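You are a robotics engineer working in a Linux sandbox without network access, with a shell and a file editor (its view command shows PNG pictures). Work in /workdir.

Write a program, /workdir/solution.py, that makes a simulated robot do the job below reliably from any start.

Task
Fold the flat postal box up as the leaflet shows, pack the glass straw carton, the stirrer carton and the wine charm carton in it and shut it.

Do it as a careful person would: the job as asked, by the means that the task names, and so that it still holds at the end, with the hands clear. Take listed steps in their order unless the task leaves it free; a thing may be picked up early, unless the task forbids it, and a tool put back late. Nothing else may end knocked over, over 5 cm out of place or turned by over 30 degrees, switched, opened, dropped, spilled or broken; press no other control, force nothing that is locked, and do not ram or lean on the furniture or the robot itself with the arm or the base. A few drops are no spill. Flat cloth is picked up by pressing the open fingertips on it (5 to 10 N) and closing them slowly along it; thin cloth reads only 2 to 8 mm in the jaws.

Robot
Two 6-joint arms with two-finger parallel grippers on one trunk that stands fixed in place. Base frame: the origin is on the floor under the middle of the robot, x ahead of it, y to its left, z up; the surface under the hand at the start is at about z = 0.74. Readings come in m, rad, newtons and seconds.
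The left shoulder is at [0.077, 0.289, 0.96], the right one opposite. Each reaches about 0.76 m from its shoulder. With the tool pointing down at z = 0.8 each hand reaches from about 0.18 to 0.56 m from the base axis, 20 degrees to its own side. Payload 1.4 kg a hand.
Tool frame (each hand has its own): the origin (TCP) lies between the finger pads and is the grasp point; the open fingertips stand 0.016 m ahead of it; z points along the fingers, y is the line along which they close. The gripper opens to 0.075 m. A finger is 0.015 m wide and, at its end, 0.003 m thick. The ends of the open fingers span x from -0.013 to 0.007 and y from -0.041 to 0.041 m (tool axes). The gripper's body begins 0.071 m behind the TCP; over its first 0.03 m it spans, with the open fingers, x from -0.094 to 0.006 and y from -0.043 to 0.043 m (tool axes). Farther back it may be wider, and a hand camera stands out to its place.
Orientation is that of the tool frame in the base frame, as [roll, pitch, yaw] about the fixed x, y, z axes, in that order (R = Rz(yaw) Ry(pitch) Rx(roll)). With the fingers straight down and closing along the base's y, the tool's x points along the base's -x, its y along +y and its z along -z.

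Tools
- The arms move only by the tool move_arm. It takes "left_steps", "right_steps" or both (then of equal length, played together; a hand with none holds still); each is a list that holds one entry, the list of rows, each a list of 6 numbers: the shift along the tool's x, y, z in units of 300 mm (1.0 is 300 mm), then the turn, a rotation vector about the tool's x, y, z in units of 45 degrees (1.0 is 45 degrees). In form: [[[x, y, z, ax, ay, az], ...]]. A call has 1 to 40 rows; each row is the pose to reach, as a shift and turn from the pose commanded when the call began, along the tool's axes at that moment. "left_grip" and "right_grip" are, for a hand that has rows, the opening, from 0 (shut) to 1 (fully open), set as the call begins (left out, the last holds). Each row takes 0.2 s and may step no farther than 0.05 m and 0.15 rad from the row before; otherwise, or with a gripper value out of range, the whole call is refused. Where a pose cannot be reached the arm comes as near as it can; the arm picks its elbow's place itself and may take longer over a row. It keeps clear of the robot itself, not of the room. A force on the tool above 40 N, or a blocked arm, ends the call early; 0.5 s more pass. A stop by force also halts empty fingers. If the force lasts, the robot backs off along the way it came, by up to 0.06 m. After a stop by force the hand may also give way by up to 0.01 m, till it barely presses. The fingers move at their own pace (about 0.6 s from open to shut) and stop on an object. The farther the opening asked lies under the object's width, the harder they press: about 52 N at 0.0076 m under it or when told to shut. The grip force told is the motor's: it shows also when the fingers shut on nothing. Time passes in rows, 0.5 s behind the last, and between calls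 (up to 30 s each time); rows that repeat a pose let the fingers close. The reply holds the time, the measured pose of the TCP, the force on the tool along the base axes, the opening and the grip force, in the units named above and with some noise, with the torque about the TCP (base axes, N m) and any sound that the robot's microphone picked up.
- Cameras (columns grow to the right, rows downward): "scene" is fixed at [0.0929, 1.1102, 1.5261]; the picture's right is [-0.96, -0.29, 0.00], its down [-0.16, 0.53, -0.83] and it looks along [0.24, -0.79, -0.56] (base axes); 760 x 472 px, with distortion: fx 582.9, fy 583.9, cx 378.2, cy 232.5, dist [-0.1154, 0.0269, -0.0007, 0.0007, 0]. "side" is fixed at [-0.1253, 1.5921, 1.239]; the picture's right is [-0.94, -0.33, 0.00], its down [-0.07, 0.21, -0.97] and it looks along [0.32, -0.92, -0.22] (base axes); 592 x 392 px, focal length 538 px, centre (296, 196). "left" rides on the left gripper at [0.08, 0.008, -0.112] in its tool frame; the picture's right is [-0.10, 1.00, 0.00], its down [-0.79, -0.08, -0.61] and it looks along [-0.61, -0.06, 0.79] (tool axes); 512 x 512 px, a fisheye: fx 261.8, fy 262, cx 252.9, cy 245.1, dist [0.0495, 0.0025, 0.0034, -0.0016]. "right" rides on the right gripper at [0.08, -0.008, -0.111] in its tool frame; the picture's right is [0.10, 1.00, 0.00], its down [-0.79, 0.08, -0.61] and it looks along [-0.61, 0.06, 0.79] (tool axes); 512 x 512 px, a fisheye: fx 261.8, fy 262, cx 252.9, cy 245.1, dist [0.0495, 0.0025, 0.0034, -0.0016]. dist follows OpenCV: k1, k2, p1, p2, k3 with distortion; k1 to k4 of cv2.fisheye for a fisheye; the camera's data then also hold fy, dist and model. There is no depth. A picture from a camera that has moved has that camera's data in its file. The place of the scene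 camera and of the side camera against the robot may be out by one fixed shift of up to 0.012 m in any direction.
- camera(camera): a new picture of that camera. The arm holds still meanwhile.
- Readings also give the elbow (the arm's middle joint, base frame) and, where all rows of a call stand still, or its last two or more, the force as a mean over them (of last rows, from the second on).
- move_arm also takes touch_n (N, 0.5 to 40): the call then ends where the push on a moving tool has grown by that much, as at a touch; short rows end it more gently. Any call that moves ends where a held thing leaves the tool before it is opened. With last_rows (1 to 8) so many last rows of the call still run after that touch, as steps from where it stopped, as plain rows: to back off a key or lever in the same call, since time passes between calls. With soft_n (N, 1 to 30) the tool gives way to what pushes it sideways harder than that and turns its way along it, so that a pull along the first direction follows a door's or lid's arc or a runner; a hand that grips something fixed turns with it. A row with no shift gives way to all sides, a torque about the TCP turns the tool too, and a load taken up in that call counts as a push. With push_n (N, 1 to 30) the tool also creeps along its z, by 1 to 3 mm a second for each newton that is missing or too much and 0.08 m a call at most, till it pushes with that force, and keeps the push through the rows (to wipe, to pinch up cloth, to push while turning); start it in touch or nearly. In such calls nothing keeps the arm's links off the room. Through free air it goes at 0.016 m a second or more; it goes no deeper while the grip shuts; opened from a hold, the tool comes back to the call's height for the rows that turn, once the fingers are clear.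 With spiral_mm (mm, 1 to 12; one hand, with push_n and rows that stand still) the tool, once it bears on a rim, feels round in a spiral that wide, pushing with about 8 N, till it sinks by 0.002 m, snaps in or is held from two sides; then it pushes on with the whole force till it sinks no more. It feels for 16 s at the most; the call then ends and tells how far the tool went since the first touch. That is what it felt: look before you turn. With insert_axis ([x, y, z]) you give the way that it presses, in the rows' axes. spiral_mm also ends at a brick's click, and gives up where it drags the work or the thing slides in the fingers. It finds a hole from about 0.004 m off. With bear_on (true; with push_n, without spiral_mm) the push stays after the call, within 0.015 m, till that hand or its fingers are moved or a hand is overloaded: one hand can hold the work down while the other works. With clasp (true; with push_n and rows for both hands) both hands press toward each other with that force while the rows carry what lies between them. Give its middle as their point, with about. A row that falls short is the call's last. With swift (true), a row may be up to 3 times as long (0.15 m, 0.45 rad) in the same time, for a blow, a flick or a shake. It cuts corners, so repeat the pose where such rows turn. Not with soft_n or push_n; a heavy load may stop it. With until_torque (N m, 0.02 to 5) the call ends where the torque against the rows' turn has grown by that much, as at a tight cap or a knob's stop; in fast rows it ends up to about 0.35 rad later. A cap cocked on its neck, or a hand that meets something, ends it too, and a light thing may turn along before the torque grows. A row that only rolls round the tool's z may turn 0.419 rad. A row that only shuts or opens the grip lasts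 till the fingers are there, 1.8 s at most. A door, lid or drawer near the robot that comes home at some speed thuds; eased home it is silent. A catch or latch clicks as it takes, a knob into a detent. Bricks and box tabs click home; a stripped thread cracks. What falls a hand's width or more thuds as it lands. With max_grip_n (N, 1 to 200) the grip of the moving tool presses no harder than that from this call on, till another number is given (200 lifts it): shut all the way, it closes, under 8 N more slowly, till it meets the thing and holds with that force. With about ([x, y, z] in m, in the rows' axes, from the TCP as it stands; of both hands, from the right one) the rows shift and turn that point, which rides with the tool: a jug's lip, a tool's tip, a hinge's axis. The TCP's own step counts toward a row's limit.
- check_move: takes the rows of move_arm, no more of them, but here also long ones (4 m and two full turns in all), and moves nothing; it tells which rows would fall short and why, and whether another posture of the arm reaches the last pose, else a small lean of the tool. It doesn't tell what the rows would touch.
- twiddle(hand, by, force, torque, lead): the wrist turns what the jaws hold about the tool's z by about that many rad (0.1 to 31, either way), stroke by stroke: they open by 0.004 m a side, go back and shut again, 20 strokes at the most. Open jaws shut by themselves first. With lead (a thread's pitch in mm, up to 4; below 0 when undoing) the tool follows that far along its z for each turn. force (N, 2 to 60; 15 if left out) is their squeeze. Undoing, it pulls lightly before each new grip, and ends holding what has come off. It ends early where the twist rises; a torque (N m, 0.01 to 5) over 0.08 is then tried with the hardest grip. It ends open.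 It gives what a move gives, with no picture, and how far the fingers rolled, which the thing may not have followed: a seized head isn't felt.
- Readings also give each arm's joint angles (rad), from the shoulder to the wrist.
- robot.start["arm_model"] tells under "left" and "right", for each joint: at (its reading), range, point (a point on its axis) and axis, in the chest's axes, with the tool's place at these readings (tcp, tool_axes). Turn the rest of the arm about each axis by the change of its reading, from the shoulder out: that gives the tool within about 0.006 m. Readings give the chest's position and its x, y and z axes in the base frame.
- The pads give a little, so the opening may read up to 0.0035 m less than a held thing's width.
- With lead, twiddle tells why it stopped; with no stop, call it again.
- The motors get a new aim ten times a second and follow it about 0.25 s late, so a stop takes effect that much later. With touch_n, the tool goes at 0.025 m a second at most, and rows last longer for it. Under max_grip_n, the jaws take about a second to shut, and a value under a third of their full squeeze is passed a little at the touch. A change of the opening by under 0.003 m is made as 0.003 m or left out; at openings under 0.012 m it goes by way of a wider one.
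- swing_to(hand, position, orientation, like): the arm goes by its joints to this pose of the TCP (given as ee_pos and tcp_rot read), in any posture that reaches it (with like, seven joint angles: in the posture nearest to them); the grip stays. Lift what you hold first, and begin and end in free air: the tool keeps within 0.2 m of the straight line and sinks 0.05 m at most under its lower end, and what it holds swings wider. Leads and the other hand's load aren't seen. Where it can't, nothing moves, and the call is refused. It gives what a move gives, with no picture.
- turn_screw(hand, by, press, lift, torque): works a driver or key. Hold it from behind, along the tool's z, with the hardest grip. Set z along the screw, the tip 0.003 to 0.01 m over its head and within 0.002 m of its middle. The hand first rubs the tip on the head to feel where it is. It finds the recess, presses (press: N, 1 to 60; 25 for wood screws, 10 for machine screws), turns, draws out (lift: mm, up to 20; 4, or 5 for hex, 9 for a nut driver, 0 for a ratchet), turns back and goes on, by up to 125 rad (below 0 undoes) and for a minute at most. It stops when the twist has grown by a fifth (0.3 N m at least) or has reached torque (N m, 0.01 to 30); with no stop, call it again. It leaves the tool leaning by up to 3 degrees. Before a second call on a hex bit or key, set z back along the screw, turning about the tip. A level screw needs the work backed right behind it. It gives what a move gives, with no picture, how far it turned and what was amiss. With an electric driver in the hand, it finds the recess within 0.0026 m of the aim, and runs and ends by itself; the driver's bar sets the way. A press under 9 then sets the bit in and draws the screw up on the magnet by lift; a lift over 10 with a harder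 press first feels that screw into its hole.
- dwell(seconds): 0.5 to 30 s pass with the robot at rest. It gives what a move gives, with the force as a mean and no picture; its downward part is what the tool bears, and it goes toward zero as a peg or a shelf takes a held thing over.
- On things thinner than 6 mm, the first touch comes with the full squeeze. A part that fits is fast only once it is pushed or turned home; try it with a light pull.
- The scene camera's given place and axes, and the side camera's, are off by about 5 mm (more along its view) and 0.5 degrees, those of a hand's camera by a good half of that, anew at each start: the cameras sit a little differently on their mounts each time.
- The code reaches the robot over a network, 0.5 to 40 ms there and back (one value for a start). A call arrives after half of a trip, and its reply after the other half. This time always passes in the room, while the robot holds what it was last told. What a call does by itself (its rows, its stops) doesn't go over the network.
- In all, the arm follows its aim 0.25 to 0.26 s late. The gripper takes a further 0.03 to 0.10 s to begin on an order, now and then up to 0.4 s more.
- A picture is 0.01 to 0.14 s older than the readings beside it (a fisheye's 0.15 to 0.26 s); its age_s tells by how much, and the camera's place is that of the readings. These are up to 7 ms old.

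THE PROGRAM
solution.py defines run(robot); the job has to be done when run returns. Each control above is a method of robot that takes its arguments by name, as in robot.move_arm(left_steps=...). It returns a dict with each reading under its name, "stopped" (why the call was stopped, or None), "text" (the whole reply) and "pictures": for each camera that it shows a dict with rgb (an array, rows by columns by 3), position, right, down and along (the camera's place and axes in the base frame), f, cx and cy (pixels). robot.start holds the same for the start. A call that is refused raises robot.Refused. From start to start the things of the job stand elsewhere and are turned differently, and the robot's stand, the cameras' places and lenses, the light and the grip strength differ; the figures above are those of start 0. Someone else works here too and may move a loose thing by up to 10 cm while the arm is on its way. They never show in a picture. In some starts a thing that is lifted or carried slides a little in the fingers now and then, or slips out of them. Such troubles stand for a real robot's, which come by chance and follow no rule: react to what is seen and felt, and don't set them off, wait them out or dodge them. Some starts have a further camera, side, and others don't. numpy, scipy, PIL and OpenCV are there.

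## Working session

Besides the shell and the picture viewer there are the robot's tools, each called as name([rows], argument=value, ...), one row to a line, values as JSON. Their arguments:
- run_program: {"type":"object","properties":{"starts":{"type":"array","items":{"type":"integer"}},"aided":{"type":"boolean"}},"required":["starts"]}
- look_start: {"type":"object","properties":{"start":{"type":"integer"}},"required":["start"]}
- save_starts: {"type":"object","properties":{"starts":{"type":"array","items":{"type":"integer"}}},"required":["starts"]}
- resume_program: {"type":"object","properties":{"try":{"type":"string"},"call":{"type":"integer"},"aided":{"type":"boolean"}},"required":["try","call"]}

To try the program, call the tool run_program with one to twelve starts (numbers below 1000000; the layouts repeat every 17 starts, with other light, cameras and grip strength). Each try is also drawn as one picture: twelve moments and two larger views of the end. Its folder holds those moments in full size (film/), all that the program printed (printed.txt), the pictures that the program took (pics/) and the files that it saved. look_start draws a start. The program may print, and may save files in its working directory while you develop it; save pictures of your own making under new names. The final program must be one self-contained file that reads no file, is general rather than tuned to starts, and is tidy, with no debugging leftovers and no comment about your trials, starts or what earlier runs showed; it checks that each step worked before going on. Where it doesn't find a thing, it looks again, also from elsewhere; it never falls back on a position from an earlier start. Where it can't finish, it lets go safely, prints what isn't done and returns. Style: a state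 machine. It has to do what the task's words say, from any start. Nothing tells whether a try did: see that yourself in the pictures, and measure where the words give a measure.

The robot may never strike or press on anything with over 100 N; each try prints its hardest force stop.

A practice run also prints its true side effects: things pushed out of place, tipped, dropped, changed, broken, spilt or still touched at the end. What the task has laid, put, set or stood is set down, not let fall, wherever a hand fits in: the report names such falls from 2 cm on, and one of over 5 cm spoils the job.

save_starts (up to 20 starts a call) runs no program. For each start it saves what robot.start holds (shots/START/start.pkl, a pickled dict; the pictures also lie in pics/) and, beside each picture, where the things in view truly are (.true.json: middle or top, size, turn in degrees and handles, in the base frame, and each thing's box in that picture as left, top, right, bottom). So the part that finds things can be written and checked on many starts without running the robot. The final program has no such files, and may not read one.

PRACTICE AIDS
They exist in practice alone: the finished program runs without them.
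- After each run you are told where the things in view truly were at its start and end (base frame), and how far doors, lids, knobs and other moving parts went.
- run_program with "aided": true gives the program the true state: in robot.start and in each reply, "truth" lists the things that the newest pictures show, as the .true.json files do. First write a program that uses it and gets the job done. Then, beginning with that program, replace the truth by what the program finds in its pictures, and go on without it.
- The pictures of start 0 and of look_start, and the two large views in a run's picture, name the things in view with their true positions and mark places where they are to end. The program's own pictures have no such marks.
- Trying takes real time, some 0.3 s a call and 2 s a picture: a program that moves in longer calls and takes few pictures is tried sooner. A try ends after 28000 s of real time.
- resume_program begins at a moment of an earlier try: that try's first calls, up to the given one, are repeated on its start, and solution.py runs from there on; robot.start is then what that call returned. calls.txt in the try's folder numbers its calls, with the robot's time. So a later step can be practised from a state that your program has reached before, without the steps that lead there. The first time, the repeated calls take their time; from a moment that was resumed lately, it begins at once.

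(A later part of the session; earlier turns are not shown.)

```bash
cd /workdir/src; cat g_steps.py
```

```text
# ======================================================================== the steps

# With the box at these places (x, y, heading), both arms reach its sides, its body, or its lid while that lies flat.
SIDES_HOME, BODY_HOME, LID_HOME = np.array([[0.41, 0.15, 30], [0.41, 0.17, 82], [0.52, 0.135, 160]])
RIM = 0.056


def _finger_skin():
    """Points on the shut fingers, from their tip."""
    points = []
    for z in np.r_[np.linspace(0.0145, -0.005, 20), np.linspace(-0.007, -0.055, 21)]:
        thickness = np.interp(-z, [-0.015, 0, 0.02, 0.04, 0.057], [0.003, 0.0048, 0.01, 0.017, 0.024])
        points += product((0.0065, np.interp(-z, [-0.015, 0.04], [-0.005, -0.05])), (thickness, -thickness), [z])
    return np.array(points) - TIP


FINGER_SKIN = _finger_skin()

# The middle of the free edge by which a panel is folded, its width, and how far aside a hand may take it.
FreeEdge = namedtuple('FreeEdge', 'spot width aside')
FREE_EDGES = {'side_l': FreeEdge((0, 0.1548), 0.0533, 0.05), 'side_r': FreeEdge((0, -0.1548), 0.0533, 0.05),
              'wing_l': FreeEdge((0.218, 0.142), 0.045, 0.018), 'wing_r': FreeEdge((0.218, -0.142), 0.045, 0.018)}


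def home_for(name):
    return SIDES_HOME if name in SIDES else LID_HOME


def rest_after(fold):
    """The angle to which card springs back from a fold that was held for some seconds."""
    return 0.64 * max(fold - 11, 0)


def edge_height(name, angles):
    return apply(panel_pose(name, angles), [*FREE_EDGES[name].spot, 0])[2]


def lean(toward, tilt, roll):
    """Fingers down, then pointing by `tilt` toward an azimuth; `roll` turns the jaws."""
    return about(UP, toward) @ about(Y, -tilt) @ about(UP, roll) @ DOWN


def slope(tilt, side, roll):
    """Fingers down, then pointing by `side` to the left and by `tilt` toward the lid."""
    return about(Y, -tilt) @ about(X, side) @ about(UP, roll) @ DOWN


def lowest_corner(axes):
    """The x of the fingertip's corner that meets a level face first."""
    return 0.001 if abs(axes[2, 0]) < 0.05 else -0.005 if axes[2, 0] > 0 else 0.007


def lying(angles):
    return [name for name, matrix in zip(PANELS, panel_poses(angles)) if matrix[2, 2] > 0.99]


def upright_stops(way, opening, height, angles):
    yield Stop('hover', way.shifted(UP * height), opening, angles)
    yield Stop('near', way.shifted(UP * height / 2), opening, angles)
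    yield Stop('work', way, opening, angles)


# ---- a hand that holds the box down

def hold_stops(way, opening, later, angles):
    yield Stop('above', way.shifted(UP * 0.06), opening, angles)
    yield Stop('hold', way, opening, angles)
    yield Stop('alone', way.shifted(), opening, {**angles, **later})


def floor_holds(spots, force, later, angles):
    """Options to press the shut fingers on flat card, at spots that are given with their merit."""
    leans = [(0, 0, roll) for roll in range(0, 360, 60)] + list(product(range(0, 360, 45), (18, 35), range(0, 360, 90)))
    touch = lying(angles)
    return [Option(merit - tilt / 200, touch,
                   partial(hold_stops, Way([*spot, 0.001], lean(toward, tilt, roll), -UP * force), 0, later))
            for spot, merit in spots for toward, tilt, roll in leans]


def rim_holds(force, later, places=(-0.06, 0, 0.06), azimuths=(-90, -45, 0, 45, 90), tilts=(20, 35, 48)):
    """Options to press the shut fingers on the top of the front wall."""
    return [Option(-tilt / 200 - abs(y) * 3, FRONT_WALL + EARS[:2],
                   partial(hold_stops, Way([-0.0732, y, RIM], lean(toward, tilt, roll), -UP * force), 0, later))
            for y, toward, tilt, roll in product(places, azimuths, tilts, range(0, 360, 45))]


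# ---- raising a flat panel by its edge, between the open jaws of one hand

class JawLift(namedtuple('JawLift', 'name along flip side')):
    """One fingertip presses the blank inside of the crease; the other one grips the panel's edge and rises."""

    def way(self, inside, roll, opening, press=0, lift=0, pull=0):
        crease, outward, _, axis = hinge(self.name, {})
        crease = crease + axis * (([*FREE_EDGES[self.name].spot, 0] - crease) @ axis + self.along)
        across = outward * np.cos(np.radians(roll)) + UP * np.sin(np.radians(roll))
        up = cross(axis, across)
        fingers = about(across, self.side) @ -up
        axes = frame(fingers, cross(across * self.flip, fingers))
        at = np.array([lowest_corner(axes), -self.flip * opening / 2, TIP[2]])
        force = up * lift - UP * press - outward * pull
        return Way(crease - outward * inside + UP * CARD / 2, axes, force, at, cross(across * opening, up * lift))

    def rows(self, inside, rest):
        """The panel's angle, the hand's roll, the opening and the outer finger's lift, as the hand rolls."""
        width, first = FREE_EDGES[self.name].width, np.radians(-2.4)
        height = width * np.sin(np.radians(rest) - first) - inside * np.sin(first)
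        for roll in first + np.radians([0, 2, 4.5, 7, 10, 13.5, 17, 21]):
            slant = np.arcsin(min((height + inside * np.sin(roll)) / width, 0.94))
            angle = np.degrees(roll + slant)
            opening = width * np.cos(slant) + inside * np.cos(roll) + CARD / 2 * np.sin(slant)
            lift = 0.19 / width * min((angle - rest) / 13, 1) * np.cos(slant)
            yield angle, np.degrees(roll), opening, lift * (1 if rest < 2 else np.interp(slant, [0.1, 0.5], [0.7, 0]))

    def inside(self, opening, rest):
        return opening - FREE_EDGES[self.name].width * np.cos(np.radians(rest))

    def stops(self, angles):
        inside = self.inside(0.069, angles[self.name])
        yield Stop('hover', self.way(inside, -2.4, WIDE).shifted(UP * 0.06), WIDE, angles)
        yield Stop('work', self.way(inside, -2.4, WIDE, 24), WIDE, angles)
        yield Stop('work', self.way(inside, 20, 0.06, 24), 0.06, {**angles, self.name: 50})


def edge_lifting(name, angles):
    touch, aside = with_children(name) + lying(angles), FREE_EDGES[name].aside * 0.6
    lifts = [JawLift(name, *rest) for rest in product((0, -aside, aside), (1, -1), (0, -12, 12, -25, 25))]
    options = [Option(-abs(lift.side) / 100 - abs(lift.along) * 6, touch, lift.stops, lift) for lift in lifts]
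    return Step(Choices(options, angles), home=home_for(name))


# ---- pushing a panel round with the shut fingers

def against(name, angles, spot, axes, force):
    """The shut fingers touch the outer face of a panel, with their tip behind that spot of the blank."""
    matrix, number, skin = panel_pose(name, angles), NUMBER[name], FINGER_SKIN @ axes.T
    local = skin @ matrix[:3, :3] + [*spot, 0]
    over = ((local >= PANEL_LOW[number]) & (local <= PANEL_HIGH[number]))[:, :2].all(1)
    tip = apply(matrix, [*spot, -local[over, 2].max()])
    tip[2] = max(tip[2], -skin[:, 2].min())
    return Way(tip, axes, matrix[:3, 2] * force)


def behind(name, angles, spot, axes, force, depth=0.014):
    """The shut fingers touch a rising panel from outside, with their tip `depth` below that spot of its edge."""
    _, outward, normal, _ = hinge(name, angles)
    away, skin = hinge(name, {}).outward, FINGER_SKIN @ axes.T
    if outward @ away < 0:
        return against(name, angles, spot - away[:2] * depth, axes, force)
    edge = apply(panel_pose(name, angles), [*spot, 0])
    height = max(edge[2] - depth, 0) - skin[:, 2].min()
    below = edge[2] - height - skin[:, 2]
    offsets = np.where(below >= 0, -below * (outward @ away) / max(outward[2], 0.05) - skin @ away, -1)
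    contact = skin[offsets.argmax()]
    inward = 0 if name == 'lid' else np.interp(outward[2], [0.35, 0.8], [5, 0])
    return Way(edge + away * offsets.max() + UP * (height - edge[2]) + contact, axes,
               normal * force - outward * inward, TIP + contact @ axes)


def push_stops(name, spot, axes, stages, angles):
    """Get behind a panel's free edge and push it through the stages: (phase, angles, force)."""
    rest, away = sum(angles[key] for key in stages[0][1]), hinge(name, {}).outward
    first = behind(name, angles, spot, axes, 0)
    under = (apply(panel_pose(name, angles), [*spot, 0]) - apply(first.tool, TIP)) @ away
    back = away * (under + 0.014) if rest < 90 else -hinge(name, angles).normal * 0.015
    yield Stop('hover', first.shifted(back + UP * 0.05), 0, angles)
    yield Stop('near', first.shifted(back), 0, angles)
    yield Stop('work', first.pushing(first.force * 0.8), 0, angles)
    for phase, stage, force in stages:
        more, state = sum(stage.values()) - rest, {**angles, **stage}
        if more > 5:
            yield Stop(phase, behind(name, state, spot, axes, force * min(more / 14, 1)), 0, state)


def pushing_leans(inward, gap):
    """Axes, with their merit, in which the fingertips get under an edge that stands `gap` above the table."""
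    gap = np.clip(gap, 0.008, 0.016)
    for turn, tilt, roll in product((0, -30, 30, -60, 60), (8, 20, 32, 42), range(0, 360, 45)):
        axes = lean(azimuth(inward) + turn, tilt, roll)
        skin = FINGER_SKIN @ axes.T
        height, reach = skin[:, 2] - skin[:, 2].min(), skin @ inward
        bite = reach[height < gap - 0.005].max() - reach[(height > gap - 0.001) & (height < gap + 0.008)].max()
        if bite > 0.0005:
            yield axes, min(bite, 0.004) * 100 - abs(turn) / 250 - 0.4


def sweeping(name, angles):
    """Fold a side or a wing far over, so that it springs back to a right angle."""
    edge, (_, outward, _, axis) = FREE_EDGES[name], hinge(name, {})
    rising = (20, 30, 42, 55, 68, 82, 96, 110, 124, 136)
    if name in SIDES:
        stages = [('work', {name: angle}, 3.8) for angle in rising] + [('bear', {name: 143}, 11), ('bear', {name: 149}, 20)]
        spots = [((x, outward[1] * y), 3 * y - 1.5 * abs(x)) for x in (-0.11, -0.05, 0, 0.05, 0.11) for y in (-0.04, -0.01, 0.02)]
    else:
        stages = [('work', {name: angle}, 4.5) for angle in rising + (148, 158, 166)]
        spots = [((0.218 + x, -outward[1] * y), -3 * y) for x in (-0.06, -0.03, 0, 0.03) for y in (0, 0.02, 0.045)]
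    options = [Option(merit - 0.1 * abs(k), with_children(name) + ['lid'],
                      partial(push_stops, name, edge.spot + axis[:2] * edge.aside * k, axes, stages))
               for axes, merit in pushing_leans(-outward, edge_height(name, angles)) for k in (0, -1, 1)]
    holds = floor_holds(spots, 16, stages[-1][1], angles)
    return Step(Choices(options, angles), Choices(holds, angles), home_for(name))


# ---- rolling the front wall over the ears

# The front wall's angle as it rises, and by how much its top and the inner wall give meanwhile.
FRONT_RISE = [(12, 4, 3), (22, 8, 7), (32, 10, 9), (44, 10, 9), (56, 9, 8), (68, 8, 7), (80, 8, 7), (90, 12, 10)]
# The inner fingertip's place from the front crease, the tool's tilt, the opening, the angles of the
# wall's top and of the inner wall, and the push of the outer finger on the front wall.
FRONT_ROLL = [(0.024, 0.091, 22, 0.066, 28, 12, 0), (0.036, 0.08, 22, 0.066, 47, 12, 0),
              (0.043, 0.068, 22, 0.066, 66, 12, 0), (0.046, 0.056, 22, 0.06, 80, 14, 0),
              (0.0455, 0.046, 17, 0.051, 86, 22, 3), (0.0435, 0.035, 11, 0.047, 88, 36, 7),
              (0.041, 0.023, 5, 0.043, 90, 46, 9), (0.0385, 0.012, 0, 0.04, 90, 52, 9)]


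def roll_stops(y, side, roll, angles):
    def given(name, give):
        return max(angles[name] + give / 2, give)

    stages = [('work', {'front': front, 'top': given('top', top), 'inner': given('inner', inner)}, 3.2)
              for front, top, inner in FRONT_RISE]
    forward = Y * np.sign(slope(26, side, roll)[0, 1])
    for phase, way, _, state in push_stops('inner', np.array([-0.188, y]), slope(26, side, roll), stages, angles):
        opening = np.interp(sum(state[name] for name in FRONT_WALL), [41, 83], [0, 0.066])
        yield Stop(phase, Way(way.point, way.axes, way.force, way.at + forward * opening / 2), opening, state)
    for x, z, tilt, opening, top, inner, push in FRONT_ROLL:
        if top + inner < min(angles['top'] + angles['inner'] + 10, 130):
            continue
        axes, state = slope(tilt, side, roll), {**angles, 'front': 90, 'top': top, 'inner': inner}
        force, torque = hinge('inner', state).normal * 6.5 + X * push, cross(-axes @ forward * opening, X * push)
        way = Way(PANELS['front'].crease + [x, y, z], axes, force, TIP + forward * opening / 2, torque)
        yield Stop('roll', way, opening, state)


def rolling(angles):
    """Push the front wall up with the shut fingers, then roll the inner wall over it between the opened jaws."""
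    touch = FRONT_WALL + EARS[:2] + ('floor',)
    options = [Option(-abs(y) * 6 - abs(side) / 100, touch, partial(roll_stops, y, side, roll))
               for y, side, roll in product((0, -0.025, 0.025), (0, -15, 15, -30, 30), (90, -90))]
    spots = [((x, y), 0.1 - 3 * abs(y) - 3 * x) for x in (0.03, 0.055) for y in (-0.05, -0.025, 0, 0.025, 0.05)]
    holds = floor_holds(spots, 15, {'front': 90, 'top': 45, 'inner': 45}, angles)
    return Step(Choices(options, angles), Choices(holds, angles), BODY_HOME)


def clamping(angles):
    """Come down astride the front wall once it is rolled."""
    options = [Option(-abs(y) * 6 - abs(side) / 100, FRONT_WALL + EARS[:2] + ('floor',),
                      partial(upright_stops, Way([-0.073, y, 0.008], slope(0, side, roll)), 0.036, 0.085))
               for y, side, roll in product((0, -0.025, 0.025), (0, -15, 15, -30, 30), (90, -90))]
    return Step(Choices(options, angles), home=BODY_HOME)


def seating(angles):
    """Press the top of the front wall, so that the inner wall's tabs go home in their slots."""
    presses = rim_holds(18, {}, (0, -0.03, 0.03), range(0, 360, 45), (4, 12, 22))
    return Step(Choices(presses, angles), home=BODY_HOME)


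# ---- turning a panel that is held by its faces

def pinch(name, angles, spot, slant, flip):
    """The jaws hold a spot of a panel; the fingers point at its crease, turned by `slant` in its plane."""
    _, outward, normal, _ = hinge(name, angles)
    fingers = about(normal, slant) @ -outward
    point = apply(panel_pose(name, angles), [*spot, CARD / 2])
    return Way(point, frame(fingers, cross(normal * flip, fingers)), at=NOTHING)


def pinch_stops(first, turning, last, opening, angles):
    """Take a panel at `first`, turn it through the pairs (way, angles) and let it go at the pair `last`."""
    yield Stop('hover', first.withdrawn(0.045), opening, angles)
    yield Stop('near', first, opening, angles)
    for way, state in turning:
        yield Stop('work', way, CARD, state)
    yield Stop('ease', last[0], 0.024, last[1])
    yield Stop('leave', last[0].withdrawn(0.042), 0.024, last[1])


def bend_stops(name, spot, slant, flip, lag, fold, rest, along, angles):
    """Bend a panel to the angle `fold` and let it go at `rest`; the jaws meet it turned ahead by `lag`."""
    def held(angle, force=NOTHING):
        state = {**angles, **along, name: angle}
        return pinch(name, state, spot, slant, flip).pushing(force), state

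    start, opening = angles[name] + lag, 0.04 if name == 'flap' else 0.032
    first = Way(pinch(name, angles, spot, slant, flip).point, held(start)[0].axes, at=NOTHING)
    first = first.shifted(UP * max(0.002 - gripper_balls(first.tool, opening)[:, 2].min(), 0))
    turning = [held(angle, -UP * (0 if name == 'flap' else 2)) for angle in np.linspace(start, fold, 8)]
    return pinch_stops(first, turning, held(rest), opening, angles)


def ear_grip(name, reach, height, slant, flip):
    """The spot, slant and flip for a pinch that takes an ear from above."""
    along, across = hinge(name, {}).outward[0], hinge(PANELS[name].parent, {}).outward[1]
    return (along * (0.0732 + reach), across * (0.1015 + height)), along * across * (90 + slant), flip


def ear_bending(name, angles):
    """Take an ear from above and turn it about its upright crease, in two goes where the wrist cannot turn so far."""
    side, options = PANELS[name].parent, []
    folds = (161, 115) if angles[name] < 40 else (161,)
    for reach, slant, flip, lag, fold in product((0.044, 0.05), (0, -15, 15, -28, 28, -40, 40), (1, -1), (0, 18), folds):
        grip = ear_grip(name, reach, 0.0475, slant, flip)
        fingers = apply(pinch(name, {side: 90, name: fold}, *grip).tool, FINGER_SKIN + TIP)
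        if np.abs(fingers[fingers[:, 2] < RIM, 1]).max() < 0.0965:
            options.append(Option((fold - 161) / 80 - abs(slant) / 100 - (reach - 0.044) * 10 - lag / 100, (name, side),
                                  partial(bend_stops, name, *grip, lag, fold, rest_after(fold), {side: 90.5})))
    spots = [((x, y), -abs(x) - abs(y)) for x in (-0.165, -0.105, -0.05, 0, 0.05, 0.105, 0.17) for y in (-0.065, 0, 0.065)
             if ('inner' if x < -0.08 else 'lid' if x > 0.08 else 'floor') in lying(angles)]
    holds = floor_holds(spots, 12, {name: 130}, angles)
    return Step(Choices(options, angles), Choices(holds, angles), BODY_HOME)


def tip_stops(ear, grip, tilt, angles):
    def held(floor, front, force):
        state = {**angles, 'floor': floor, 'front': front}
        return pinch(ear, state, *grip).pushing(-UP * force), state

    turning = [held(angle, max(angle, angles['front']), min(angle / 4, 4)) for angle in np.linspace(0, tilt, 6)]
    return pinch_stops(turning[0][0], turning, held(0, rest_after(tilt), 0), 0.032, angles)


def front_tipping(angles):
    """Take the box by a front ear and tip it forward, so that the table bends the front wall up."""
    options = [Option((tilt - 38) / 20 - abs(slant) / 100, (ear, PANELS[ear].parent),
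                      partial(tip_stops, ear, ear_grip(ear, 0.036, 0.041, slant, flip), tilt))
               for ear, slant, flip, tilt in product(EARS[:2], (0, -15, 15, -28, 28), (1, -1), (38, 32))]
    return Step(Choices(options, angles), home=BODY_HOME)


def flap_bending(angles):
    options = [Option(-abs(slant) / 200 - lag / 60 - abs(y) * 2, ['flap'],
                      partial(bend_stops, 'flap', (0.305, y), slant, flip, lag, 137, rest_after(137), {}))
               for y, slant, flip, lag in product((0, -0.045, 0.045), (0, -20, 20, -40, 40), (1, -1), (0, 15, 30))]
    return Step(Choices(options, angles), Choices(rim_holds(10, {}), angles), BODY_HOME)


def raise_stops(wing, flip, first_slant, last_slant, top, angles):
    across = hinge(wing, {}).outward[1]

    def held(back, lid, slant, push):
        state = {**angles, 'back': back, 'lid': lid}
        _, outward, normal, _ = hinge('back', state)
        way = pinch(wing, state, (0.196, across * 0.128), across * slant, flip)
        return way if push is None else way.pushing(normal * push + outward * 1.5), state

    turning = [held(angles['back'] + (top - angles['back']) * share, max(angles['lid'] * (1 - share), min(50 * share, 7)),
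                    first_slant + (last_slant - first_slant) * share, min(20 * share, 3)) for share in np.linspace(0, 1, 8)]
    last = held(top * 0.62, 0, (first_slant + last_slant) / 2, None)
    return pinch_stops(turning[0][0].shifted(), turning, last, 0.03, angles)


def back_raising(angles):
    """Take the lid loosely by a wing and stand the back wall up."""
    options = [Option((top - 86) / 30 - abs(first - last) / 100, WINGS, partial(raise_stops, wing, flip, first, last, top))
               for wing, flip, top, first, last in product(WINGS, (1, -1), (86, 76), (0, -25), (-10, -25, -40, -55))]
    spots = [((x, y), -3 * abs(y)) for x in (-0.03, 0) for y in (-0.05, 0, 0.05)]
    holds = floor_holds(spots, 12, {'back': 86, 'lid': 7}, angles)
    return Step(Choices(options, angles), Choices(holds, angles), BODY_HOME)


# ---- sliding the box, packing it and shutting it

def handle_grips(names, angles):
    """The choices for taking the box by one of these sides; one that is still low is bent up in the jaws."""
    options = []
    for name, k, slant, flip, lag in product(names, (0, -1, 1), (0, -22, 22, -40, 40), (1, -1), (0, 15, 25, 35, 45)):
        edge, (_, outward, _, axis), fold = FREE_EDGES[name], hinge(name, {}), angles[name] + lag
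        spot = edge.spot + (axis * edge.aside * 0.7 * k - outward * (0.017 if angles[name] > 45 else 0.009))[:2]
        if lag == 0 or fold < 70:
            stops = partial(bend_stops, name, spot, slant, flip, lag, fold, max(rest_after(fold), angles[name]), {})
            options.append(Option(-abs(slant) / 100 - lag / 60 - abs(k) / 8, [name, 'floor'], stops, name))
    return Choices(options, angles)


def carton_grips(carton):
    """Ways to hold a carton across its width, in its own frame, each with its merit."""
    length = carton.size[0]
    for x, tilt, roll in product((0, -0.2 * length, 0.2 * length), (0, -12, 12, -24, 24, -34, 34), (0, 180)):
        axes = slope(tilt, 0, roll)
        yield Way([x, 0, 0.003], axes, at=np.array([lowest_corner(axes), 0, TIP[2]])), -abs(tilt) / 100 - abs(x) * 15


def picking(carton, scene):
    """The choices for taking a carton where it lies, with the jaws as wide as its neighbours allow."""
    options, others = [], scene.others(carton)
    for way, merit in carton_grips(carton):
        for opening in np.minimum(carton.size[1] + np.array([0.024, 0.014, 0.007]), WIDE):
            balls = gripper_balls(way.within(carton.pose).tool, opening)
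            if all((other.gaps(balls) - GRIPPER[:, 3]).min() > 0.003 for other in others):
                stops = partial(upright_stops, way.within(inverse(scene.box) @ carton.pose), opening, 0.08)
                options.append(Option(merit + 20 * (opening - carton.size[1]), (THINGS, 'floor'), stops, (way, opening)))
                break
    return Choices(options, scene.angles) if options else None


def placing(hand, carton, grips, height, angles):
    berths = [pose([*carton.slot, height], about(UP, turn)) for turn in (0, 180)]
    options = [Option(merit, ['floor'], partial(upright_stops, grip[0].within(berth), carton.size[1] + 0.004, 0.08), grip)
               for (grip, merit), berth in product(grips, berths)]
    return Step(Choices(options, angles), home=BODY_HOME, hands=[hand])


SHUTTING = ([('work', {'back': back, 'lid': lid}, 2)
             for back, lid in ((44, 5), (55, 7), (66, 9), (78, 11), (87, 15), (88, 26), (88, 36), (88, 44))]
            + [('tuck', {'back': 88, 'lid': 50 + 6 * k}, 2 + 0.8 * k) for k in range(6)]
            + [('alone', {'back': 89, 'lid': 85}, 6), ('alone', {'back': 90, 'lid': 89}, 6)])


def shutting(angles):
    """One hand pushes the lid over; the fingers of the other stand on the front wall and lead the flap in."""
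    options = [Option(merit - abs(y) * 2, ('lid', 'flap'), partial(push_stops, 'lid', np.array([0.262, y]), axes, SHUTTING))
               for axes, merit in pushing_leans(-X, 0.016) for y in (0, -0.03, 0.03)]
    guides = []
    for y, side, roll in product((0, -0.03, 0.03), (0, -15, 15), (90, 270)):
        axes = slope(21, side, roll)
        way = Way([-0.0738, y, 0.0555], axes, -UP * 14, np.array([lowest_corner(axes), -np.sign(axes[0, 1]) * 0.0055, TIP[2]]))
        guides.append(Option(-abs(side) / 100 - abs(y) * 2, FRONT_WALL + EARS[:2] + ('flap',),
                             partial(hold_stops, way, 0.005, {'back': 88, 'lid': 65, 'flap': 105})))
    return Step(Choices(options, angles), Choices(guides, angles), BODY_HOME, in_line=12)
```

```bash
cd /workdir/src; sed -n 1,260p h_job.py
```

```text
# ======================================================================== the job

UNDONE = {'survey': 'the blank was not found', 'fold_sides': 'the sides are not folded up',
          'fold_ears': 'the ears are not folded in', 'fold_front': 'the front wall is not rolled over the ears',
          'latch_front': 'its tabs are not home', 'fold_wings': "the lid's wings are not folded",
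          'fold_back': 'the back wall is not raised', 'fold_flap': "the lid's flap is not folded",
          'pack': 'the cartons are not all packed', 'shut': 'the lid is not shut', 'finish': 'the hands are not clear'}
LATCHED = {**dict.fromkeys(SIDES + EARS[:2], 90), 'front': 90, 'top': 87, 'inner': 93}
LIFTED = 17.5       # from this angle on, a fingertip gets under the edge of a side or a wing


class Job:
    """The state machine. Each state checks what is seen, does one step if need be, and names the next state."""

    def __init__(self, robot):
        self.scene = Scene(robot.start)
        self.hands = Hands(robot, self.scene)
        self.eyes = Eyes(self.hands, self.scene)
        self.tracker, self.tries, self.troubles = self.scene.tracker, Counter(), Counter()
        self.stage, self.last_step, self.handled = self.survey, None, ()

    @property
    def angles(self):
        return self.scene.angles

    # ---- the states

    def survey(self):
        self.eyes.survey()
        return self.fold_sides

    def fold_sides(self):
        waiting = [name for name in SIDES if self.angles[name] < 84]
        if not waiting:
            return self.fold_ears
        name = max(waiting, key=self.ease) if len(waiting) > 1 else waiting[0]
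        step = self.lift_edge if self.too_low(name) else self.sweep
        step(name)
        return self.fold_sides

    def fold_ears(self):
        for name in EARS:
            if self.angles[name] < 88:
                self.bend(name, partial(ear_bending, name))
                return self.fold_ears
        return self.fold_front

    def fold_front(self):
        if self.angles['front'] > 80 and self.angles['top'] + self.angles['inner'] > 165:
            return self.latch_front
        if self.angles['front'] < 9:
            self.bend('front', front_tipping)
        else:
            self.roll_front()
        return self.fold_front

    def latch_front(self):
        if self.last_step != 'seating the front wall':
            self.seat_front()
        elif self.hands.heard.count('click') >= 2:
            self.tracker.fix(LATCHED)
            return self.fold_wings
        elif self.tries['clamping the front wall'] >= 3:
            print('The front wall stands, but its two tabs were not both heard to click home.')
            return self.fold_wings
        else:
            self.clamp_front()
        return self.fold_front

    def fold_wings(self):
        for name in WINGS:
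            if self.angles[name] < 90:
                step = self.lift_edge if self.too_low(name) else self.sweep
                step(name)
                return self.fold_wings
        return self.fold_back

    def fold_back(self):
        if self.angles['back'] > 25:
            return self.fold_flap
        self.raise_back()
        return self.fold_back

    def fold_flap(self):
        if self.angles['flap'] > 75:
            return self.pack
        self.bend('flap', flap_bending)
        return self.fold_flap

    def pack(self):
        for carton in self.scene.cartons:
            if carton.berth is None:
                self.pack_carton(carton)
                return self.pack
        return self.shut

    def shut(self):
        if self.angles['back'] + self.angles['lid'] > 173:
            return self.finish
        self.shut_lid()
        return self.shut

    def finish(self):
        for hand in SIDE:
            self.hands.park(hand)

    def recover(self):
        """Let go, get clear and see anew what the last step has done."""
        self.get_clear()
        if self.stage != self.survey:
            self.tracker.expect({name: self.angles[name] + self.angles['inner'] * (name == 'top') for name in self.handled})
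            if self.tracker.lost:
                self.eyes.find_box()
            self.eyes.inspect()
        self.handled = ()
        return self.stage

    def give_up(self):
        undone = list(UNDONE)[list(UNDONE).index(self.stage.__name__):]
        with suppress(Trouble):
            self.get_clear()
            self.finish()
            undone.remove('finish')
        if undone:
            print('Not done:', '; '.join(UNDONE[name] for name in undone) + '.')

    def run(self):
        state = self.survey
        while state:
            if state.__name__ in UNDONE:
                self.stage = state
            try:
                state = state()
            except Trouble as trouble:
                print(f'In state {state.__name__}: {trouble}.')
                self.troubles[self.stage.__name__] += 1
                hopeless = isinstance(trouble, Hopeless) or self.troubles[self.stage.__name__] > 10
                state = self.give_up if hopeless else self.recover

    # ---- what all steps share

    def count(self, what, most):
        self.tries[what] += 1
        if self.tries[what] > most:
            raise Hopeless(f'{what} did not work')

    def too_low(self, name):
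        """Whether a panel's edge has to be lifted further before a finger gets under it."""
        if self.last_step == f'folding {name}':
            return self.angles[name] < LIFTED + 9
        return self.angles[name] < LIFTED - 0.8 * max(self.tries[f'lifting {name}'] - 3, 0)

    def begin(self, what, most, make_step, handled):
        """Plan a step and take up its stances; returns the plan, the working hand and its path."""
        self.count(what, most)
        plan = self.prepare(make_step)
        hand, path = self.engage(plan)
        self.last_step, self.handled = what, handled
        return plan, hand, path

    def get_clear(self):
        """Set down what is carried, let go of the card and draw the hands back from it."""
        scene, hands = self.scene, self.hands
        for hand, arm in scene.arms.items():
            if scene.carried and arm.grip == 0 and arm.opening > 0.01:
                self.put_back(hand)
            if (panel_gaps(gripper_balls(arm.tool, arm.opening), scene.panels).min() < 0.03 or arm.point[2] < TABLE + 0.05):
                way = way_of(arm.tool)
                hands.move({hand: [way.shifted(UP * 0.002)]})
                if arm.opening > arm.grip + 0.001 or arm.opening > 0.03:
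                    hands.grip(hand, min(arm.opening + 0.022, WIDE))
                hands.move({hand: [way.withdrawn(0.03), way.withdrawn(0.04).shifted(UP * 0.05)]}, step=0.015)
        if scene.carried:
            scene.carried.carton.pose, scene.carried = None, None

    def prepare(self, make_step):
        """Plan a step; slide the box to a better place first if it cannot be done well where the box lies."""
        for slides_left in (3, 2, 1, 0):
            step = make_step(self.angles)
            plan = step.plan(self.scene.box, self.scene.room)
            worth = plan.score - 4 * effort(step.home, place_of(self.scene.box)) if plan else -np.inf
            if worth > 0.7 or not slides_left or not self.relocate(step, worth + 0.4):
                break
        if not plan:
            raise Trouble('the arms do not reach the box')
        return plan

    def relocate(self, step, least):
        """Bring the box toward a place where the step is worth at least so much; returns whether there is a way to."""
        grips = self.handles()
        if not grips and self.stage != self.fold_sides:
            return False
        places = better_place(step, Ground(self.scene, turning=bool(grips)), least)
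        choices = grips or Choices(floor_holds([((0.05, 0), 0)], 10, {}, self.angles), self.angles)
        slide = None if places is None else best_slide(choices, places, self.scene)
        if slide:
            self.count('sliding the box', 30)
            move = self.slide if grips else self.drag
            move(*slide)
        return bool(slide)

    def hover(self, stance):
        """Go to the first stop of a stance and look from there; returns its path for what was seen."""
        first = next(iter(stance.path(self.scene).values()))[0]
        self.hands.travel(stance.hand, first.way, first.opening)
        self.eyes.confirm(stance.hand)
        return stance.path(self.scene)

    def engage(self, plan):
        """Set the holding hand on the box, if there is one, and bring the working one over its work."""
        if plan.holder:
            self.hands.park(plan.worker.hand)
            self.hands.press(plan.holder.hand, self.hover(plan.holder)['hold'][0].way)
        else:
            self.hands.park(OTHER[plan.worker.hand])
        return plan.worker.hand, self.hover(plan.worker)

    def release(self, plan, expected):
        """Take the holding hand off, and see to what angles the panels have sprung back."""
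        if plan.holder:
            self.hands.lift(plan.holder.hand)
        self.review(expected)

    def review(self, expected):
        self.handled = ()
        self.tracker.expect(expected)
        self.eyes.inspect()

    def take(self, hand, path, force=200):
        self.hands.move({hand: ways_of(path['near'])}, step=0.012)
        self.hands.grip(hand, 0, force)
        if not 0.0008 < self.hands[hand].opening < 0.005:
            raise Trouble('the jaws missed the card')

    def let_go(self, hand, path):
        self.hands.move({hand: ways_of(path['ease'])}, step=0.012)
        self.hands.grip(hand, path['ease'][0].opening)
        self.hands.move({hand: ways_of(path['leave'])}, step=0.015)

    # ---- the steps

    def handles(self):
        """The grips by which the box can be slid from where it lies, or None."""
        names = [name for name in SIDES if self.angles[name] > LIFTED - 3]
        grips = names and handle_grips(names, self.angles)
        return grips if grips and grips.best(self.scene.box, self.scene.room) > -np.inf else None

    def ease(self, name):
        """How well a side can be lifted and folded where the blank lies, and how far it has come."""
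        steps = edge_lifting(name, self.angles), sweeping(name, {**self.angles, name: max(self.angles[name], 20)})
        plans = [step.plan(self.scene.box, self.scene.room) for step in steps]
        progress = min(self.angles[name], 20) / 20 - self.tries[f'folding {name}']
        return sum(plan.score if plan else -1 for plan in plans) + progress

    def drag(self, stance, places):
        """Take the blank along by the friction of the fingertips on its floor."""
        hand, path = self.engage(Plan(0, stance, None))
        way, start = path['hold'][0].way, place_of(self.scene.box)
        shifts = (places - start) * [1, 1, 0]
        self.hands.press(hand, way)
```

```bash
cd /workdir/src; sed -n 261,500p h_job.py; cat aid.py truth.py
```

```text
        try:
            self.hands.move({hand: [way.adjusted(shift, 4 * unit(shifts[-1])) for shift in shifts[1:]]}, step=0.008)
        finally:
            self.tracker.put(start + (self.hands[hand].point - way.point) * [1, 1, 0])
        self.hands.lift(hand)
        self.review({})

    def slide(self, stance, places):
        """Take the box along by a side."""
        hand, path = self.engage(Plan(0, stance, None))
        self.take(hand, path)
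        name, grip = stance.option.detail, path['work'][-1].way.shifted().within(inverse(self.scene.box))
        ways, self.handled = [grip.within(box) for box in on_table(places)], [name]
        try:
            self.hands.move({hand: [way.shifted(UP * 0.003) for way in ways] + ways[-1:]}, step=0.015, turn=0.08)
        finally:
            self.tracker.put(place_of(self.hands[hand].tool @ inverse(grip.tool)))
        self.let_go(hand, stance.path(self.scene))
        self.review({name: path['leave'][0].angles[name]})

    def lift_edge(self, name):
        plan, hand, _ = self.begin(f'lifting {name}', 14, partial(edge_lifting, name), [name])
        hands, lift, rest = self.hands, plan.worker.option.detail, max(self.angles[name], 0)

        def way(*arguments, **more):
            return lift.way(inside, *arguments, **more).within(self.scene.box)

        inside = lift.inside(0.069, rest)
        above = [way(-2.4, WIDE).shifted(UP * height) for height in (0.012, 0.005, 0.001)]
        hands.move({hand: above + [way(-2.4, WIDE, 2, -1), way(-2.4, WIDE, 14, -2)]})
        hands.grip(hand, 0, 5)
        if hands[hand].opening > 0.05:
            inside = lift.inside(hands[hand].opening, rest)
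            for count, (angle, roll, opening, up) in enumerate(lift.rows(inside, rest)):
                pull = np.interp(angle, [25, 50], [6, 1.8])
                hands.move({hand: [way(roll, opening, 24 * plan.worker.share, up, pull)]}, {hand: 0},
                           max_grip_n=11 + 0.4 * (count % 2))
                if hands[hand].opening < opening - 0.012:
                    hands.grip(hand, 0.9 * WIDE)
                    break
            else:
                hands.wait(3)
        else:
            angle, roll = rest, -2.4
        hands.move({hand: [way(roll, WIDE, 3)]}, {hand: WIDE}, max_grip_n=200)
        hands.move({hand: [way(roll, WIDE), way(roll / 2, WIDE).shifted(UP * 0.06)]})
        self.release(plan, {name: max(rest_after(angle), rest)})

    def sweep(self, name):
        plan, hand, path = self.begin(f'folding {name}', 5, partial(sweeping, name), with_children(name))
        hands, expected = self.hands, {part: self.angles[part] for part in with_children(name)}
        hands.move({hand: ways_of(path['near'], path['work'][:1])}, step=0.008)
        if not hands.push_round(hand, path['work'], name):
            hands.lift(hand)
        else:
            if path['bear']:
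                self.bear_down(hand, name, ways_of(path['bear']))
            else:
                hands.wait(6)
            back = [stop.way.shifted() for stop in path['work'][-2::-1] if stop.angles[name] > 90 - 10 * (name in WINGS)]
            hands.move({hand: back + [back[-1].shifted(UP * 0.06)]})
            expected = {**dict.fromkeys(expected, -37), name: 91 if name in SIDES else 99}
        self.release(plan, expected)

    def bear_down(self, hand, name, ways):
        """Keep a side folded over for a while, with the force that keeps the fingertip on the last way."""
        crease, outward, _, _ = hinge(name, {})

        def angle(point):
            lever = apply(inverse(self.scene.box), point) - crease
            return azimuth([lever @ outward, lever[2]]) % 360

        share, end = 0.9, self.hands.time + 11
        self.hands.move({hand: ways[:1]}, step=0.008)
        while self.hands.time < end:
            self.hands.move({hand: [ways[-1].pushing(ways[-1].force * share)]})
            share = np.clip(share + 0.04 * (angle(ways[-1].point) + 3 - angle(self.hands[hand].point)), 0.3, 1.25)

    def bend(self, name, make_step):
        plan, hand, path = self.begin(f'bending {name}', 6, make_step, [name])
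        self.take(hand, path)
        self.hands.move({hand: ways_of(path['work'])}, step=0.012, turn=0.08)
        self.hands.wait(8)
        self.let_go(hand, path)
        self.release(plan, {name: path['leave'][0].angles[name]})

    def roll_front(self):
        plan, hand, path = self.begin('rolling the front wall', 4, rolling, ['front', 'top'])
        hands = self.hands
        hands.heard = ''
        for stop in path['near'] + path['work']:
            hands.move({hand: [stop.way]}, {hand: stop.opening}, step=0.008)
        hands.follow(hand, path['roll'], lambda stop: (0 if stop.way.torque.any() else 0.025, 0.008, 0.025), 0.005)
        last, box = path['roll'][-1].way.within(inverse(self.scene.box)), self.scene.box

        def astride(opening):
            at = TIP - Y * np.sign(last.axes[0, 1]) * opening / 2
            return Way([-0.0781, last.point[1], 0.007], last.axes, -UP * 3, at).within(box)

        hands.move({hand: [astride(0.04)]}, step=0.005)
        hands.lift(plan.holder.hand, 0.03)
        for opening in (0.03, 0.02, 0.012):
            hands.move({hand: [astride(opening)]}, {hand: opening}, step=0.005)
        self.tracker.put(place_of(box) + box[:3, 0] * 0.005)
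        self.squeeze_front(hand)

    def clamp_front(self):
        _, hand, path = self.begin('clamping the front wall', 5, clamping, ['front', 'top'])
        self.hands.move({hand: ways_of(path['near'], path['work'])}, step=0.012)
        self.squeeze_front(hand)

    def squeeze_front(self, hand):
        """Squeeze the inner wall's tabs over their slots, then stroke the wall down in a light grip till they click."""
        hands, arm = self.hands, self.hands[hand]
        for _ in range(4):
            hands.grip(hand, 0, 32)
            all_layers = 0.006 < arm.opening < 0.013
            hands.grip(hand, 0.0135)
            way = Way([*arm.point[:2], TABLE + 0.013], arm.way.axes, at=arm.way.at)
            hands.move({hand: [way]})
            hands.grip(hand, 0, 12)
            hands.move({hand: [way.pushing(-UP * 18)]})
            hands.move({hand: [way.shifted(arm.point - way.point)]})
            if hands.heard.count('click') >= 2 or not all_layers:
                break
        hands.grip(hand, 0.05)
        hands.lift(hand, 0.085)
        self.see_front(all_layers)

    def seat_front(self):
        _, hand, path = self.begin('seating the front wall', 8, seating, ['front'])
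        self.hands.press(hand, path['hold'][0].way)
        self.hands.wait(2)
        self.hands.lift(hand)
        self.see_front(True)

    def see_front(self, rolled):
        """See how the front wall stands; `rolled` tells that the inner wall should be hanging behind it."""
        if rolled:
            self.tracker.assume({'top': 86, 'inner': 94, 'ear_lf': 90, 'ear_rf': 90}, 1)
            self.review({'front': 90})
        if not rolled or self.angles['front'] < 80:
            self.review({'front': 50, 'top': 90, 'ear_lf': 95, 'ear_rf': 95})

    def raise_back(self):
        plan, hand, path = self.begin('raising the back wall', 5, back_raising, ['back', 'lid'])
        self.take(hand, path, 12)
        if self.hands.push_round(hand, path['work'], 'back', step=0.015, keep=0.8, most=4):
            self.hands.wait(6)
        self.let_go(hand, path)
        self.release(plan, {'back': 33, 'lid': -1})

    def carton_grips(self, carton):
        """The hand that takes a carton best, and its grips with their merits."""
        choices, best = picking(carton, self.scene), (-np.inf, None, [])
        for hand in SIDE if choices else ():
            fits = choices.fits(hand, self.scene.box, self.scene.room, 30)
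            scores = rating(fits.merits, fits.rooms) - 1.5
            if scores.max(initial=-np.inf) > best[0]:
                best = scores.max(), hand, [(choices.options[n].detail, score) for n, score in zip(fits.numbers, scores)]
        return best[1:]

    def pack_carton(self, carton):
        """Take a carton to its slot. One that has fallen into the box stays there if it cannot be taken."""
        scene, hands, what = self.scene, self.hands, f'packing the {carton.name}'
        self.count(what, 8)
        if carton.pose is None:
            self.eyes.find_carton(carton)
        hand, grips = self.carton_grips(carton)
        if scene.in_box(carton) and (not grips or self.tries[what] > 4):
            carton.berth = inverse(scene.box) @ carton.pose
            return
        if not grips:
            carton.pose = None
            raise Trouble(f'no hand reaches the {carton.name}')
        plan = self.prepare(partial(placing, hand, carton, grips, scene.bed(carton)))
        grip, opening = plan.worker.option.detail
        self.pick(hand, carton, grip, opening)
        hands.travel(hand, plan.worker.path(scene)['hover'][0].way)
        scene.see_grip(self.eyes.confirm(hand))
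        self.set_down(hand, plan.worker.path(scene)['work'][0].way.tool @ inverse(grip.tool))
        carton.berth = inverse(scene.box) @ carton.pose
        self.eyes.check_packed()

    def pick(self, hand, carton, grip, opening):
        hands = self.hands
        hands.park(OTHER[hand])
        hands.travel(hand, grip.within(carton.pose).shifted(UP * 0.08), opening)
        self.eyes.confirm_carton(hand, carton, self.tries[f'packing the {carton.name}'] < 4)
        way = grip.within(carton.pose)
        hands.move({hand: [way.shifted(UP * 0.03), way.shifted(UP * 0.012)]})
        hands.move({hand: [way]}, step=0.004)
        hands.grip(hand, 0, 20)
        if abs(hands[hand].opening - carton.size[1]) > 0.005:
            raise Trouble(f'the jaws missed the {carton.name}')
        self.scene.pick_up(carton, grip)
        hands.move({hand: [way.shifted(UP * 0.01), way.shifted(UP * 0.08)]}, step=0.015)

    def set_down(self, hand, goal):
        """Lower the carried carton to that pose till it rests, and let it go."""
        (carton, grip, _), hands = self.scene.carried, self.hands
        way = grip.within(goal)
        hands.move({hand: [way.shifted(UP * height) for height in (0.08, 0.04, 0.008)]}, step=0.012)
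        hands.move({hand: [way, way.pushing(-UP * 3)]}, step=0.004)
        if hands[hand].point[2] > way.point[2] + 0.012:
            raise Trouble(f'the {carton.name} has caught on something')
        carton.pose, self.scene.carried = goal, None
        hands.grip(hand, carton.size[1] + 0.005)
        hands.move({hand: [way.shifted(UP * 0.03), way.shifted(UP * 0.08)]}, step=0.012)

    def put_back(self, hand):
        carton, grip, _ = self.scene.carried
        self.hands.move({hand: [way_of(self.hands[hand].tool).shifted(UP * 0.04)]})
        self.hands.travel(hand, grip.within(carton.pose).shifted(UP * 0.08))
        self.set_down(hand, carton.pose)
        self.scene.note_cartons()

    def shut_lid(self):
        for hand in SIDE:
            self.hands.grip(hand, max(self.hands[hand].grip, 0.022))
        plan, hand, path = self.begin('shutting the lid', 4, shutting, ['back', 'lid', 'flap'])
        hands, guide = self.hands, plan.holder.hand
        hands.move({hand: ways_of(path['near'], path['work'][:1])}, step=0.008)
        hands.follow(hand, path['work'][1:], lambda stop: (0.012, 0.01, 0.012), 0.01)
        hands.follow(hand, path['tuck'], lambda stop: (0.012, 0.01, 0.025))
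        way, away = hands[guide].way, -self.scene.box[:3, 0]
        shifts = NOTHING, UP * 0.004, UP * 0.01 + away * 0.02, UP * 0.04 + away * 0.06
        hands.move({guide: [way.shifted(shift) for shift in shifts]}, step=0.01)
        hands.follow(hand, path['alone'], lambda stop: (0.012, 0.01, 0.025))
        hands.move({hand: [path['alone'][-1].way.pushing(-UP * 9)]})
        hands.wait(5)
        hands.lift(hand, 0.1)
        self.review({'back': 88, 'lid': 93, 'flap': 87})


def run(robot):
    Job(robot).run()
# ---- development only
import pickle,time,glob,traceback
np.set_printoptions(precision=3,suppress=True,linewidth=200)
LOG=open('log.txt','w'); EVENTS=[]; SNAPS={}
def log(*a): __builtins__['print'](*a,file=LOG,flush=True) if isinstance(__builtins__,dict) else __builtins__.print(*a,file=LOG,flush=True)
def print(*a): log(f'  !! [{SPY.calls}]',*a)
def short(angles,names=None): return ' '.join(f'{n}={a:.0f}' for n,a in angles.items() if (n in names if names is not None else abs(a)>0.6))
class Spy:
    def __init__(s,robot): s.robot,s.start,s.Refused=robot,robot.start,robot.Refused; s.calls=0; s.seen={}; s.rec=[]; s.note(robot.start,'start',{})
    def note(s,r,name,a):
        s.last=r; s.now={t['name']:t for t in r.get('truth') or []}; s.seen.update(s.now)
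        if name not in ('start','camera'):
            A=JOB.scene.arms; s.rec.append(dict(call=s.calls,name=name,time=r['time'],angles=true_angles(s.now),place=true_place(s.now) if 'flat postal box' in s.now else None,box=JOB.scene.box,
              ways={h:vars(A[h].way) for h in SIDE},points={h:A[h].point for h in SIDE},r={k:v for k,v in r.items() if k not in('pictures','truth','text')},cartons={n:t for n,t in s.now.items() if 'carton' in n}))
        for k in r:
            if k=='heard' or 'reach' in k or 'leant' in k or k=='stopped' and r[k]: log(f'   [{s.calls}] {k[:22]}: {str(r[k])[:110]}')
    def __getattr__(s,name):
        def call(**a):
            s.calls+=1; r=getattr(s.robot,name)(**a); s.note(r,name,a); return r
        return call
def plain(o):
    if isinstance(o,Room): return ('@','Room',dict(heights=o.heights,edge=o.edge))
    if isinstance(o,Tracker): return ('@','Tracker',dict(belief=tuple(o.belief),doubts=dict(o.doubts),usual=dict(o.usual_quality),fixed=set(o.fixed)))
    if isinstance(o,(Arm,Way,Scene,Carton)): return ('@',type(o).__name__,plain(vars(o)))
    if isinstance(o,View): return ('@','View',o.id)
    if isinstance(o,Load): return None
    if type(o) is dict: return {k:plain(v) for k,v in o.items()}
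    if type(o) is list: return [plain(v) for v in o]
    return o
def revive(o):
    if type(o) is tuple and len(o)==3 and isinstance(o[0],str) and o[0]=='@':
        if o[1]=='Room': return Room(**o[2])
        if o[1]=='Tracker': return o[2]
        x=object.__new__(globals()[o[1]]); vars(x).update(revive(o[2])); return x
    if type(o) is dict: return {k:revive(v) for k,v in o.items()}
    if type(o) is list: return [revive(v) for v in o]
    return o
def spy_on(cls,name,before=None,after=None):
    f=getattr(cls,name)
    def g(self,*a,**k):
        if before: before(self,*a,**k)
        r=f(self,*a,**k)
        if after: after(self,r,*a,**k)
        return r
    g.__name__=name; setattr(cls,name,g)
def viewed(view,r,camera,picture,arms,usual=None):
    p=dict(picture); p['rgb']=cv2.imencode('.png',np.ascontiguousarray(p['rgb'][...,::-1]))[1]; view.id=sum(e[0]=='see' for e in EVENTS)
    EVENTS.append(('see',camera,p,dict(call=SPY.calls,truth=dict(SPY.now),seen=dict(SPY.seen),arms={h:{k:v for k,v in vars(a).items() if k!='way'} for h,a in arms.items()},carried=bool(JOB.scene.carried),usual=usual)))
spy_on(View,'__init__',after=viewed)
DEPTH=[0]
def recorded(cls,name):
    f=getattr(cls,name)
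    def g(self,*a):
        if not DEPTH[0]: EVENTS.append(('call',name,plain([JOB.scene.cartons.index(x) if isinstance(x,Carton) else x for x in a])))
        DEPTH[0]+=1
        try: return f(self,*a)
        finally: DEPTH[0]-=1
    setattr(cls,name,g)
for _n in 'put assume fix expect follow search calibrate resolve'.split(): recorded(Tracker,_n)
for _n in 'find furnish see_grip'.split(): recorded(Scene,_n)
def place_error():
    if 'flat postal box' not in SPY.seen: return ''
    d=place_of(JOB.scene.box)-true_place(SPY.seen); return 'err %.0f %.0f %.1f'%(d[0]*1e3,d[1]*1e3,wrap(d[2]))
QS=[]
spy_on(Tracker,'accept',lambda t,m:QS.append(m.view.name[0]+'%.1f'%quality(m)))
def qs(): s=' '.join(QS); QS.clear(); return s
spy_on(Tracker,'follow',after=lambda t,r,v:r or log(f'   [{SPY.calls}] view {v.id} {v.name} does not fit'))
spy_on(Tracker,'search',after=lambda t,r,v:log(f'   [{SPY.calls}] search',r,qs(),place_error()))
spy_on(Tracker,'calibrate',after=lambda t,r,v:log(f'   [{SPY.calls}] calibrate',r,len(v),qs(),place_error()))
def found(scene,r,c,views,*a):
    T=SPY.seen.get(c.name)
    if not r or len(views)==1: log(f'   [{SPY.calls}] {c.name[:7]}',r,'' if not r or not T or 'yaw' not in T else 'err %s %.0f tilt %.0f'%(np.round((apply(c.pose,UP*c.size[2]/2)-T['centre'])*1e3),(azimuth(c.pose[:3,0])-T['yaw']+90)%180-90,T['tilt']))
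spy_on(Scene,'find',after=found)
spy_on(Carton,'shows_at',after=lambda c,r,*a:r or log(f'   [{SPY.calls}] {c.name[:7]} does not show'))
GRIP=[0]
spy_on(Scene,'see_grip',lambda s,v:GRIP.__setitem__(0,s.carried.grip),lambda s,r,v:log('   grip slid',np.round((s.carried.grip.point-GRIP[0].point)*1e3,1),np.round(np.degrees(rotation_vector(s.carried.grip.axes@GRIP[0].axes.T)),1)))
def planned(job,plan,make):
    R=job.scene.box[:3,:3]; z=lambda st:next(iter(st.path(job.scene).values()))[0].way.axes[:,2]@R
    HEAD.append(f'plan {plan.score:.1f} {plan.worker.hand[0]} z{np.round(z(plan.worker),1)} at {np.round(place_of(job.scene.box),2)}')
def peak(first,names):
    return ' '.join(f"^{max([k['angles'][n] for k in SPY.rec if k['call']>first and n in k['angles']],default=-1):.0f}" for n in names)
MARK=[0]; HEAD=[]
def counted(job,what,most): MARK[0]=SPY.calls; log(f'[{SPY.calls}] t={job.hands.time:.0f} cpu={time.process_time():.0f} {what}')
def released(job,r,expected):
    T=true_angles(SPY.seen); A=job.angles
    log('  ',' '.join(HEAD),'->',peak(MARK[0],expected),'|',' '.join(f'{n} {A[n]:.0f}/{T.get(n,np.nan):.0f}' for n in A if n in expected or abs(A[n]-T.get(n,A[n]))>7),'|',qs(),place_error()); HEAD.clear()
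spy_on(Job,'prepare',after=planned); spy_on(Job,'count',counted); spy_on(Job,'review',after=released)
spy_on(Hands,'push_round',after=lambda h,r,*a,**k:r or log('  slipped',SPY.calls))
class Enough(BaseException): pass
def snap(name):
    def before(job):
        if SPY.calls not in SNAPS: SNAPS[SPY.calls]=dict(state=name,scene=plain(job.scene),tries=dict(job.tries),seen=dict(SPY.seen),heard=job.hands.heard,casts=dict(job.eyes.casts))
        if name==globals().get('UNTIL'): raise Enough
    return before
for _n in UNDONE: spy_on(Job,_n,snap(_n))
def run(robot):
    global SPY,JOB
    SPY=Spy(robot); JOB=job=Job(SPY)
    try:
        if 'RESUME' in globals():
            def when(r): return abs([k['time'] for k in pickle.load(open(f'/workdir/runs/{r[0]}/rec.pkl','rb')) if k['call']<=r[1]][-1]-robot.start['time'])
            R=min(RESUME,key=when) if isinstance(RESUME,list) else RESUME; log('resume',R)
            k=pickle.load(open(f'/workdir/runs/{R[0]}/snaps.pkl','rb'))[R[1]]; SPY.calls=R[1]; SPY.seen={**k['seen'],**SPY.seen}; job.hands.heard=k['heard']
            old=vars(revive(k['scene'])); job.scene.arms.update(old.pop('arms')); t=old.pop('tracker'); vars(job.scene).update(old)
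            for c in job.scene.cartons: c.berth=getattr(c,'berth',None)
            job.tracker.belief=Belief(*t['belief']); job.tracker.usual_quality.update(t['usual']); job.tracker.fixed=t.get('fixed',set()); job.eyes.casts=k.get('casts',{}); job.survey=getattr(job,k['state']); job.stage=job.survey; job.survey=lambda:job.stage
            EVENTS.append(('resume',k['scene']))
        experiment(job) if 'experiment' in globals() else job.run()
    except Enough: log('enough')
    except Exception: log(traceback.format_exc()[-900:])
    finally:
        log(f'end [{SPY.calls}] t={job.hands.time:.0f} cpu={time.process_time():.0f}',short(true_angles(SPY.seen)))
        for n,o in dict(events=EVENTS,snaps=SNAPS,rec=SPY.rec).items(): pickle.dump(o,open(n+'.pkl','wb'))
# ---- development only: the true state
LONG={'front wall':'front','wall top':'top','inner wall':'inner','left side':'side_l','right side':'side_r','left front ear':'ear_lf','right front ear':'ear_rf','left back ear':'ear_lb','right back ear':'ear_rb','back wall':'back','lid':'lid','left lid wing':'wing_l','right lid wing':'wing_r','lid flap':'flap'}
def true_angles(T): return {LONG[n[16:]]:t['now'] for n,t in T.items() if 'now' in t and n[16:] in LONG}
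def true_place(T):
    b=T['flat postal box']; P=[(0,0)];Q=[b['centre'][:2]]
    for n,p in {'left side':(0,0.1015),'right side':(0,-0.1015),'front wall':(-0.0766,0),'back wall':(0.0766,0)}.items():
        if 'flat postal box '+n in T: P.append(p);Q.append(T['flat postal box '+n]['pivot'][:2])
    P=np.array(P)@[1,1j];Q=np.array(Q)@[1,1j]; a=np.radians(b['yaw']+90)
    if len(P)>3: a=np.angle(((Q-Q.mean())*np.conj(P-P.mean())).sum())
    c=Q.mean()-np.exp(1j*a)*P.mean()
    return np.array([c.real,c.imag,np.degrees(a)])
def true_room(T,skip=()):
    cells=Room.cells(); taken=np.zeros(Room.SHAPE,bool); T=dict(T)
    if 'white order tray' not in T and 'stirrer carton' in T:
        C=[t for n,t in T.items() if 'carton' in n and 'size' in t]; T['white order tray']=dict(centre=np.mean([t['centre'] for t in C],0)-UP*0.007,yaw=C[0]['yaw'],size=[0.18,0.24,0.012])
    for n,t in T.items():
        if ('carton' in n and 'size' in t or 'tray' in n) and n not in skip:
            taken|=(np.abs((cells-t['centre'])@about(UP,t['yaw']))<np.array(t['size'])/2+0.003).all(-1)
    return Room(taken,[0,0.22])
```

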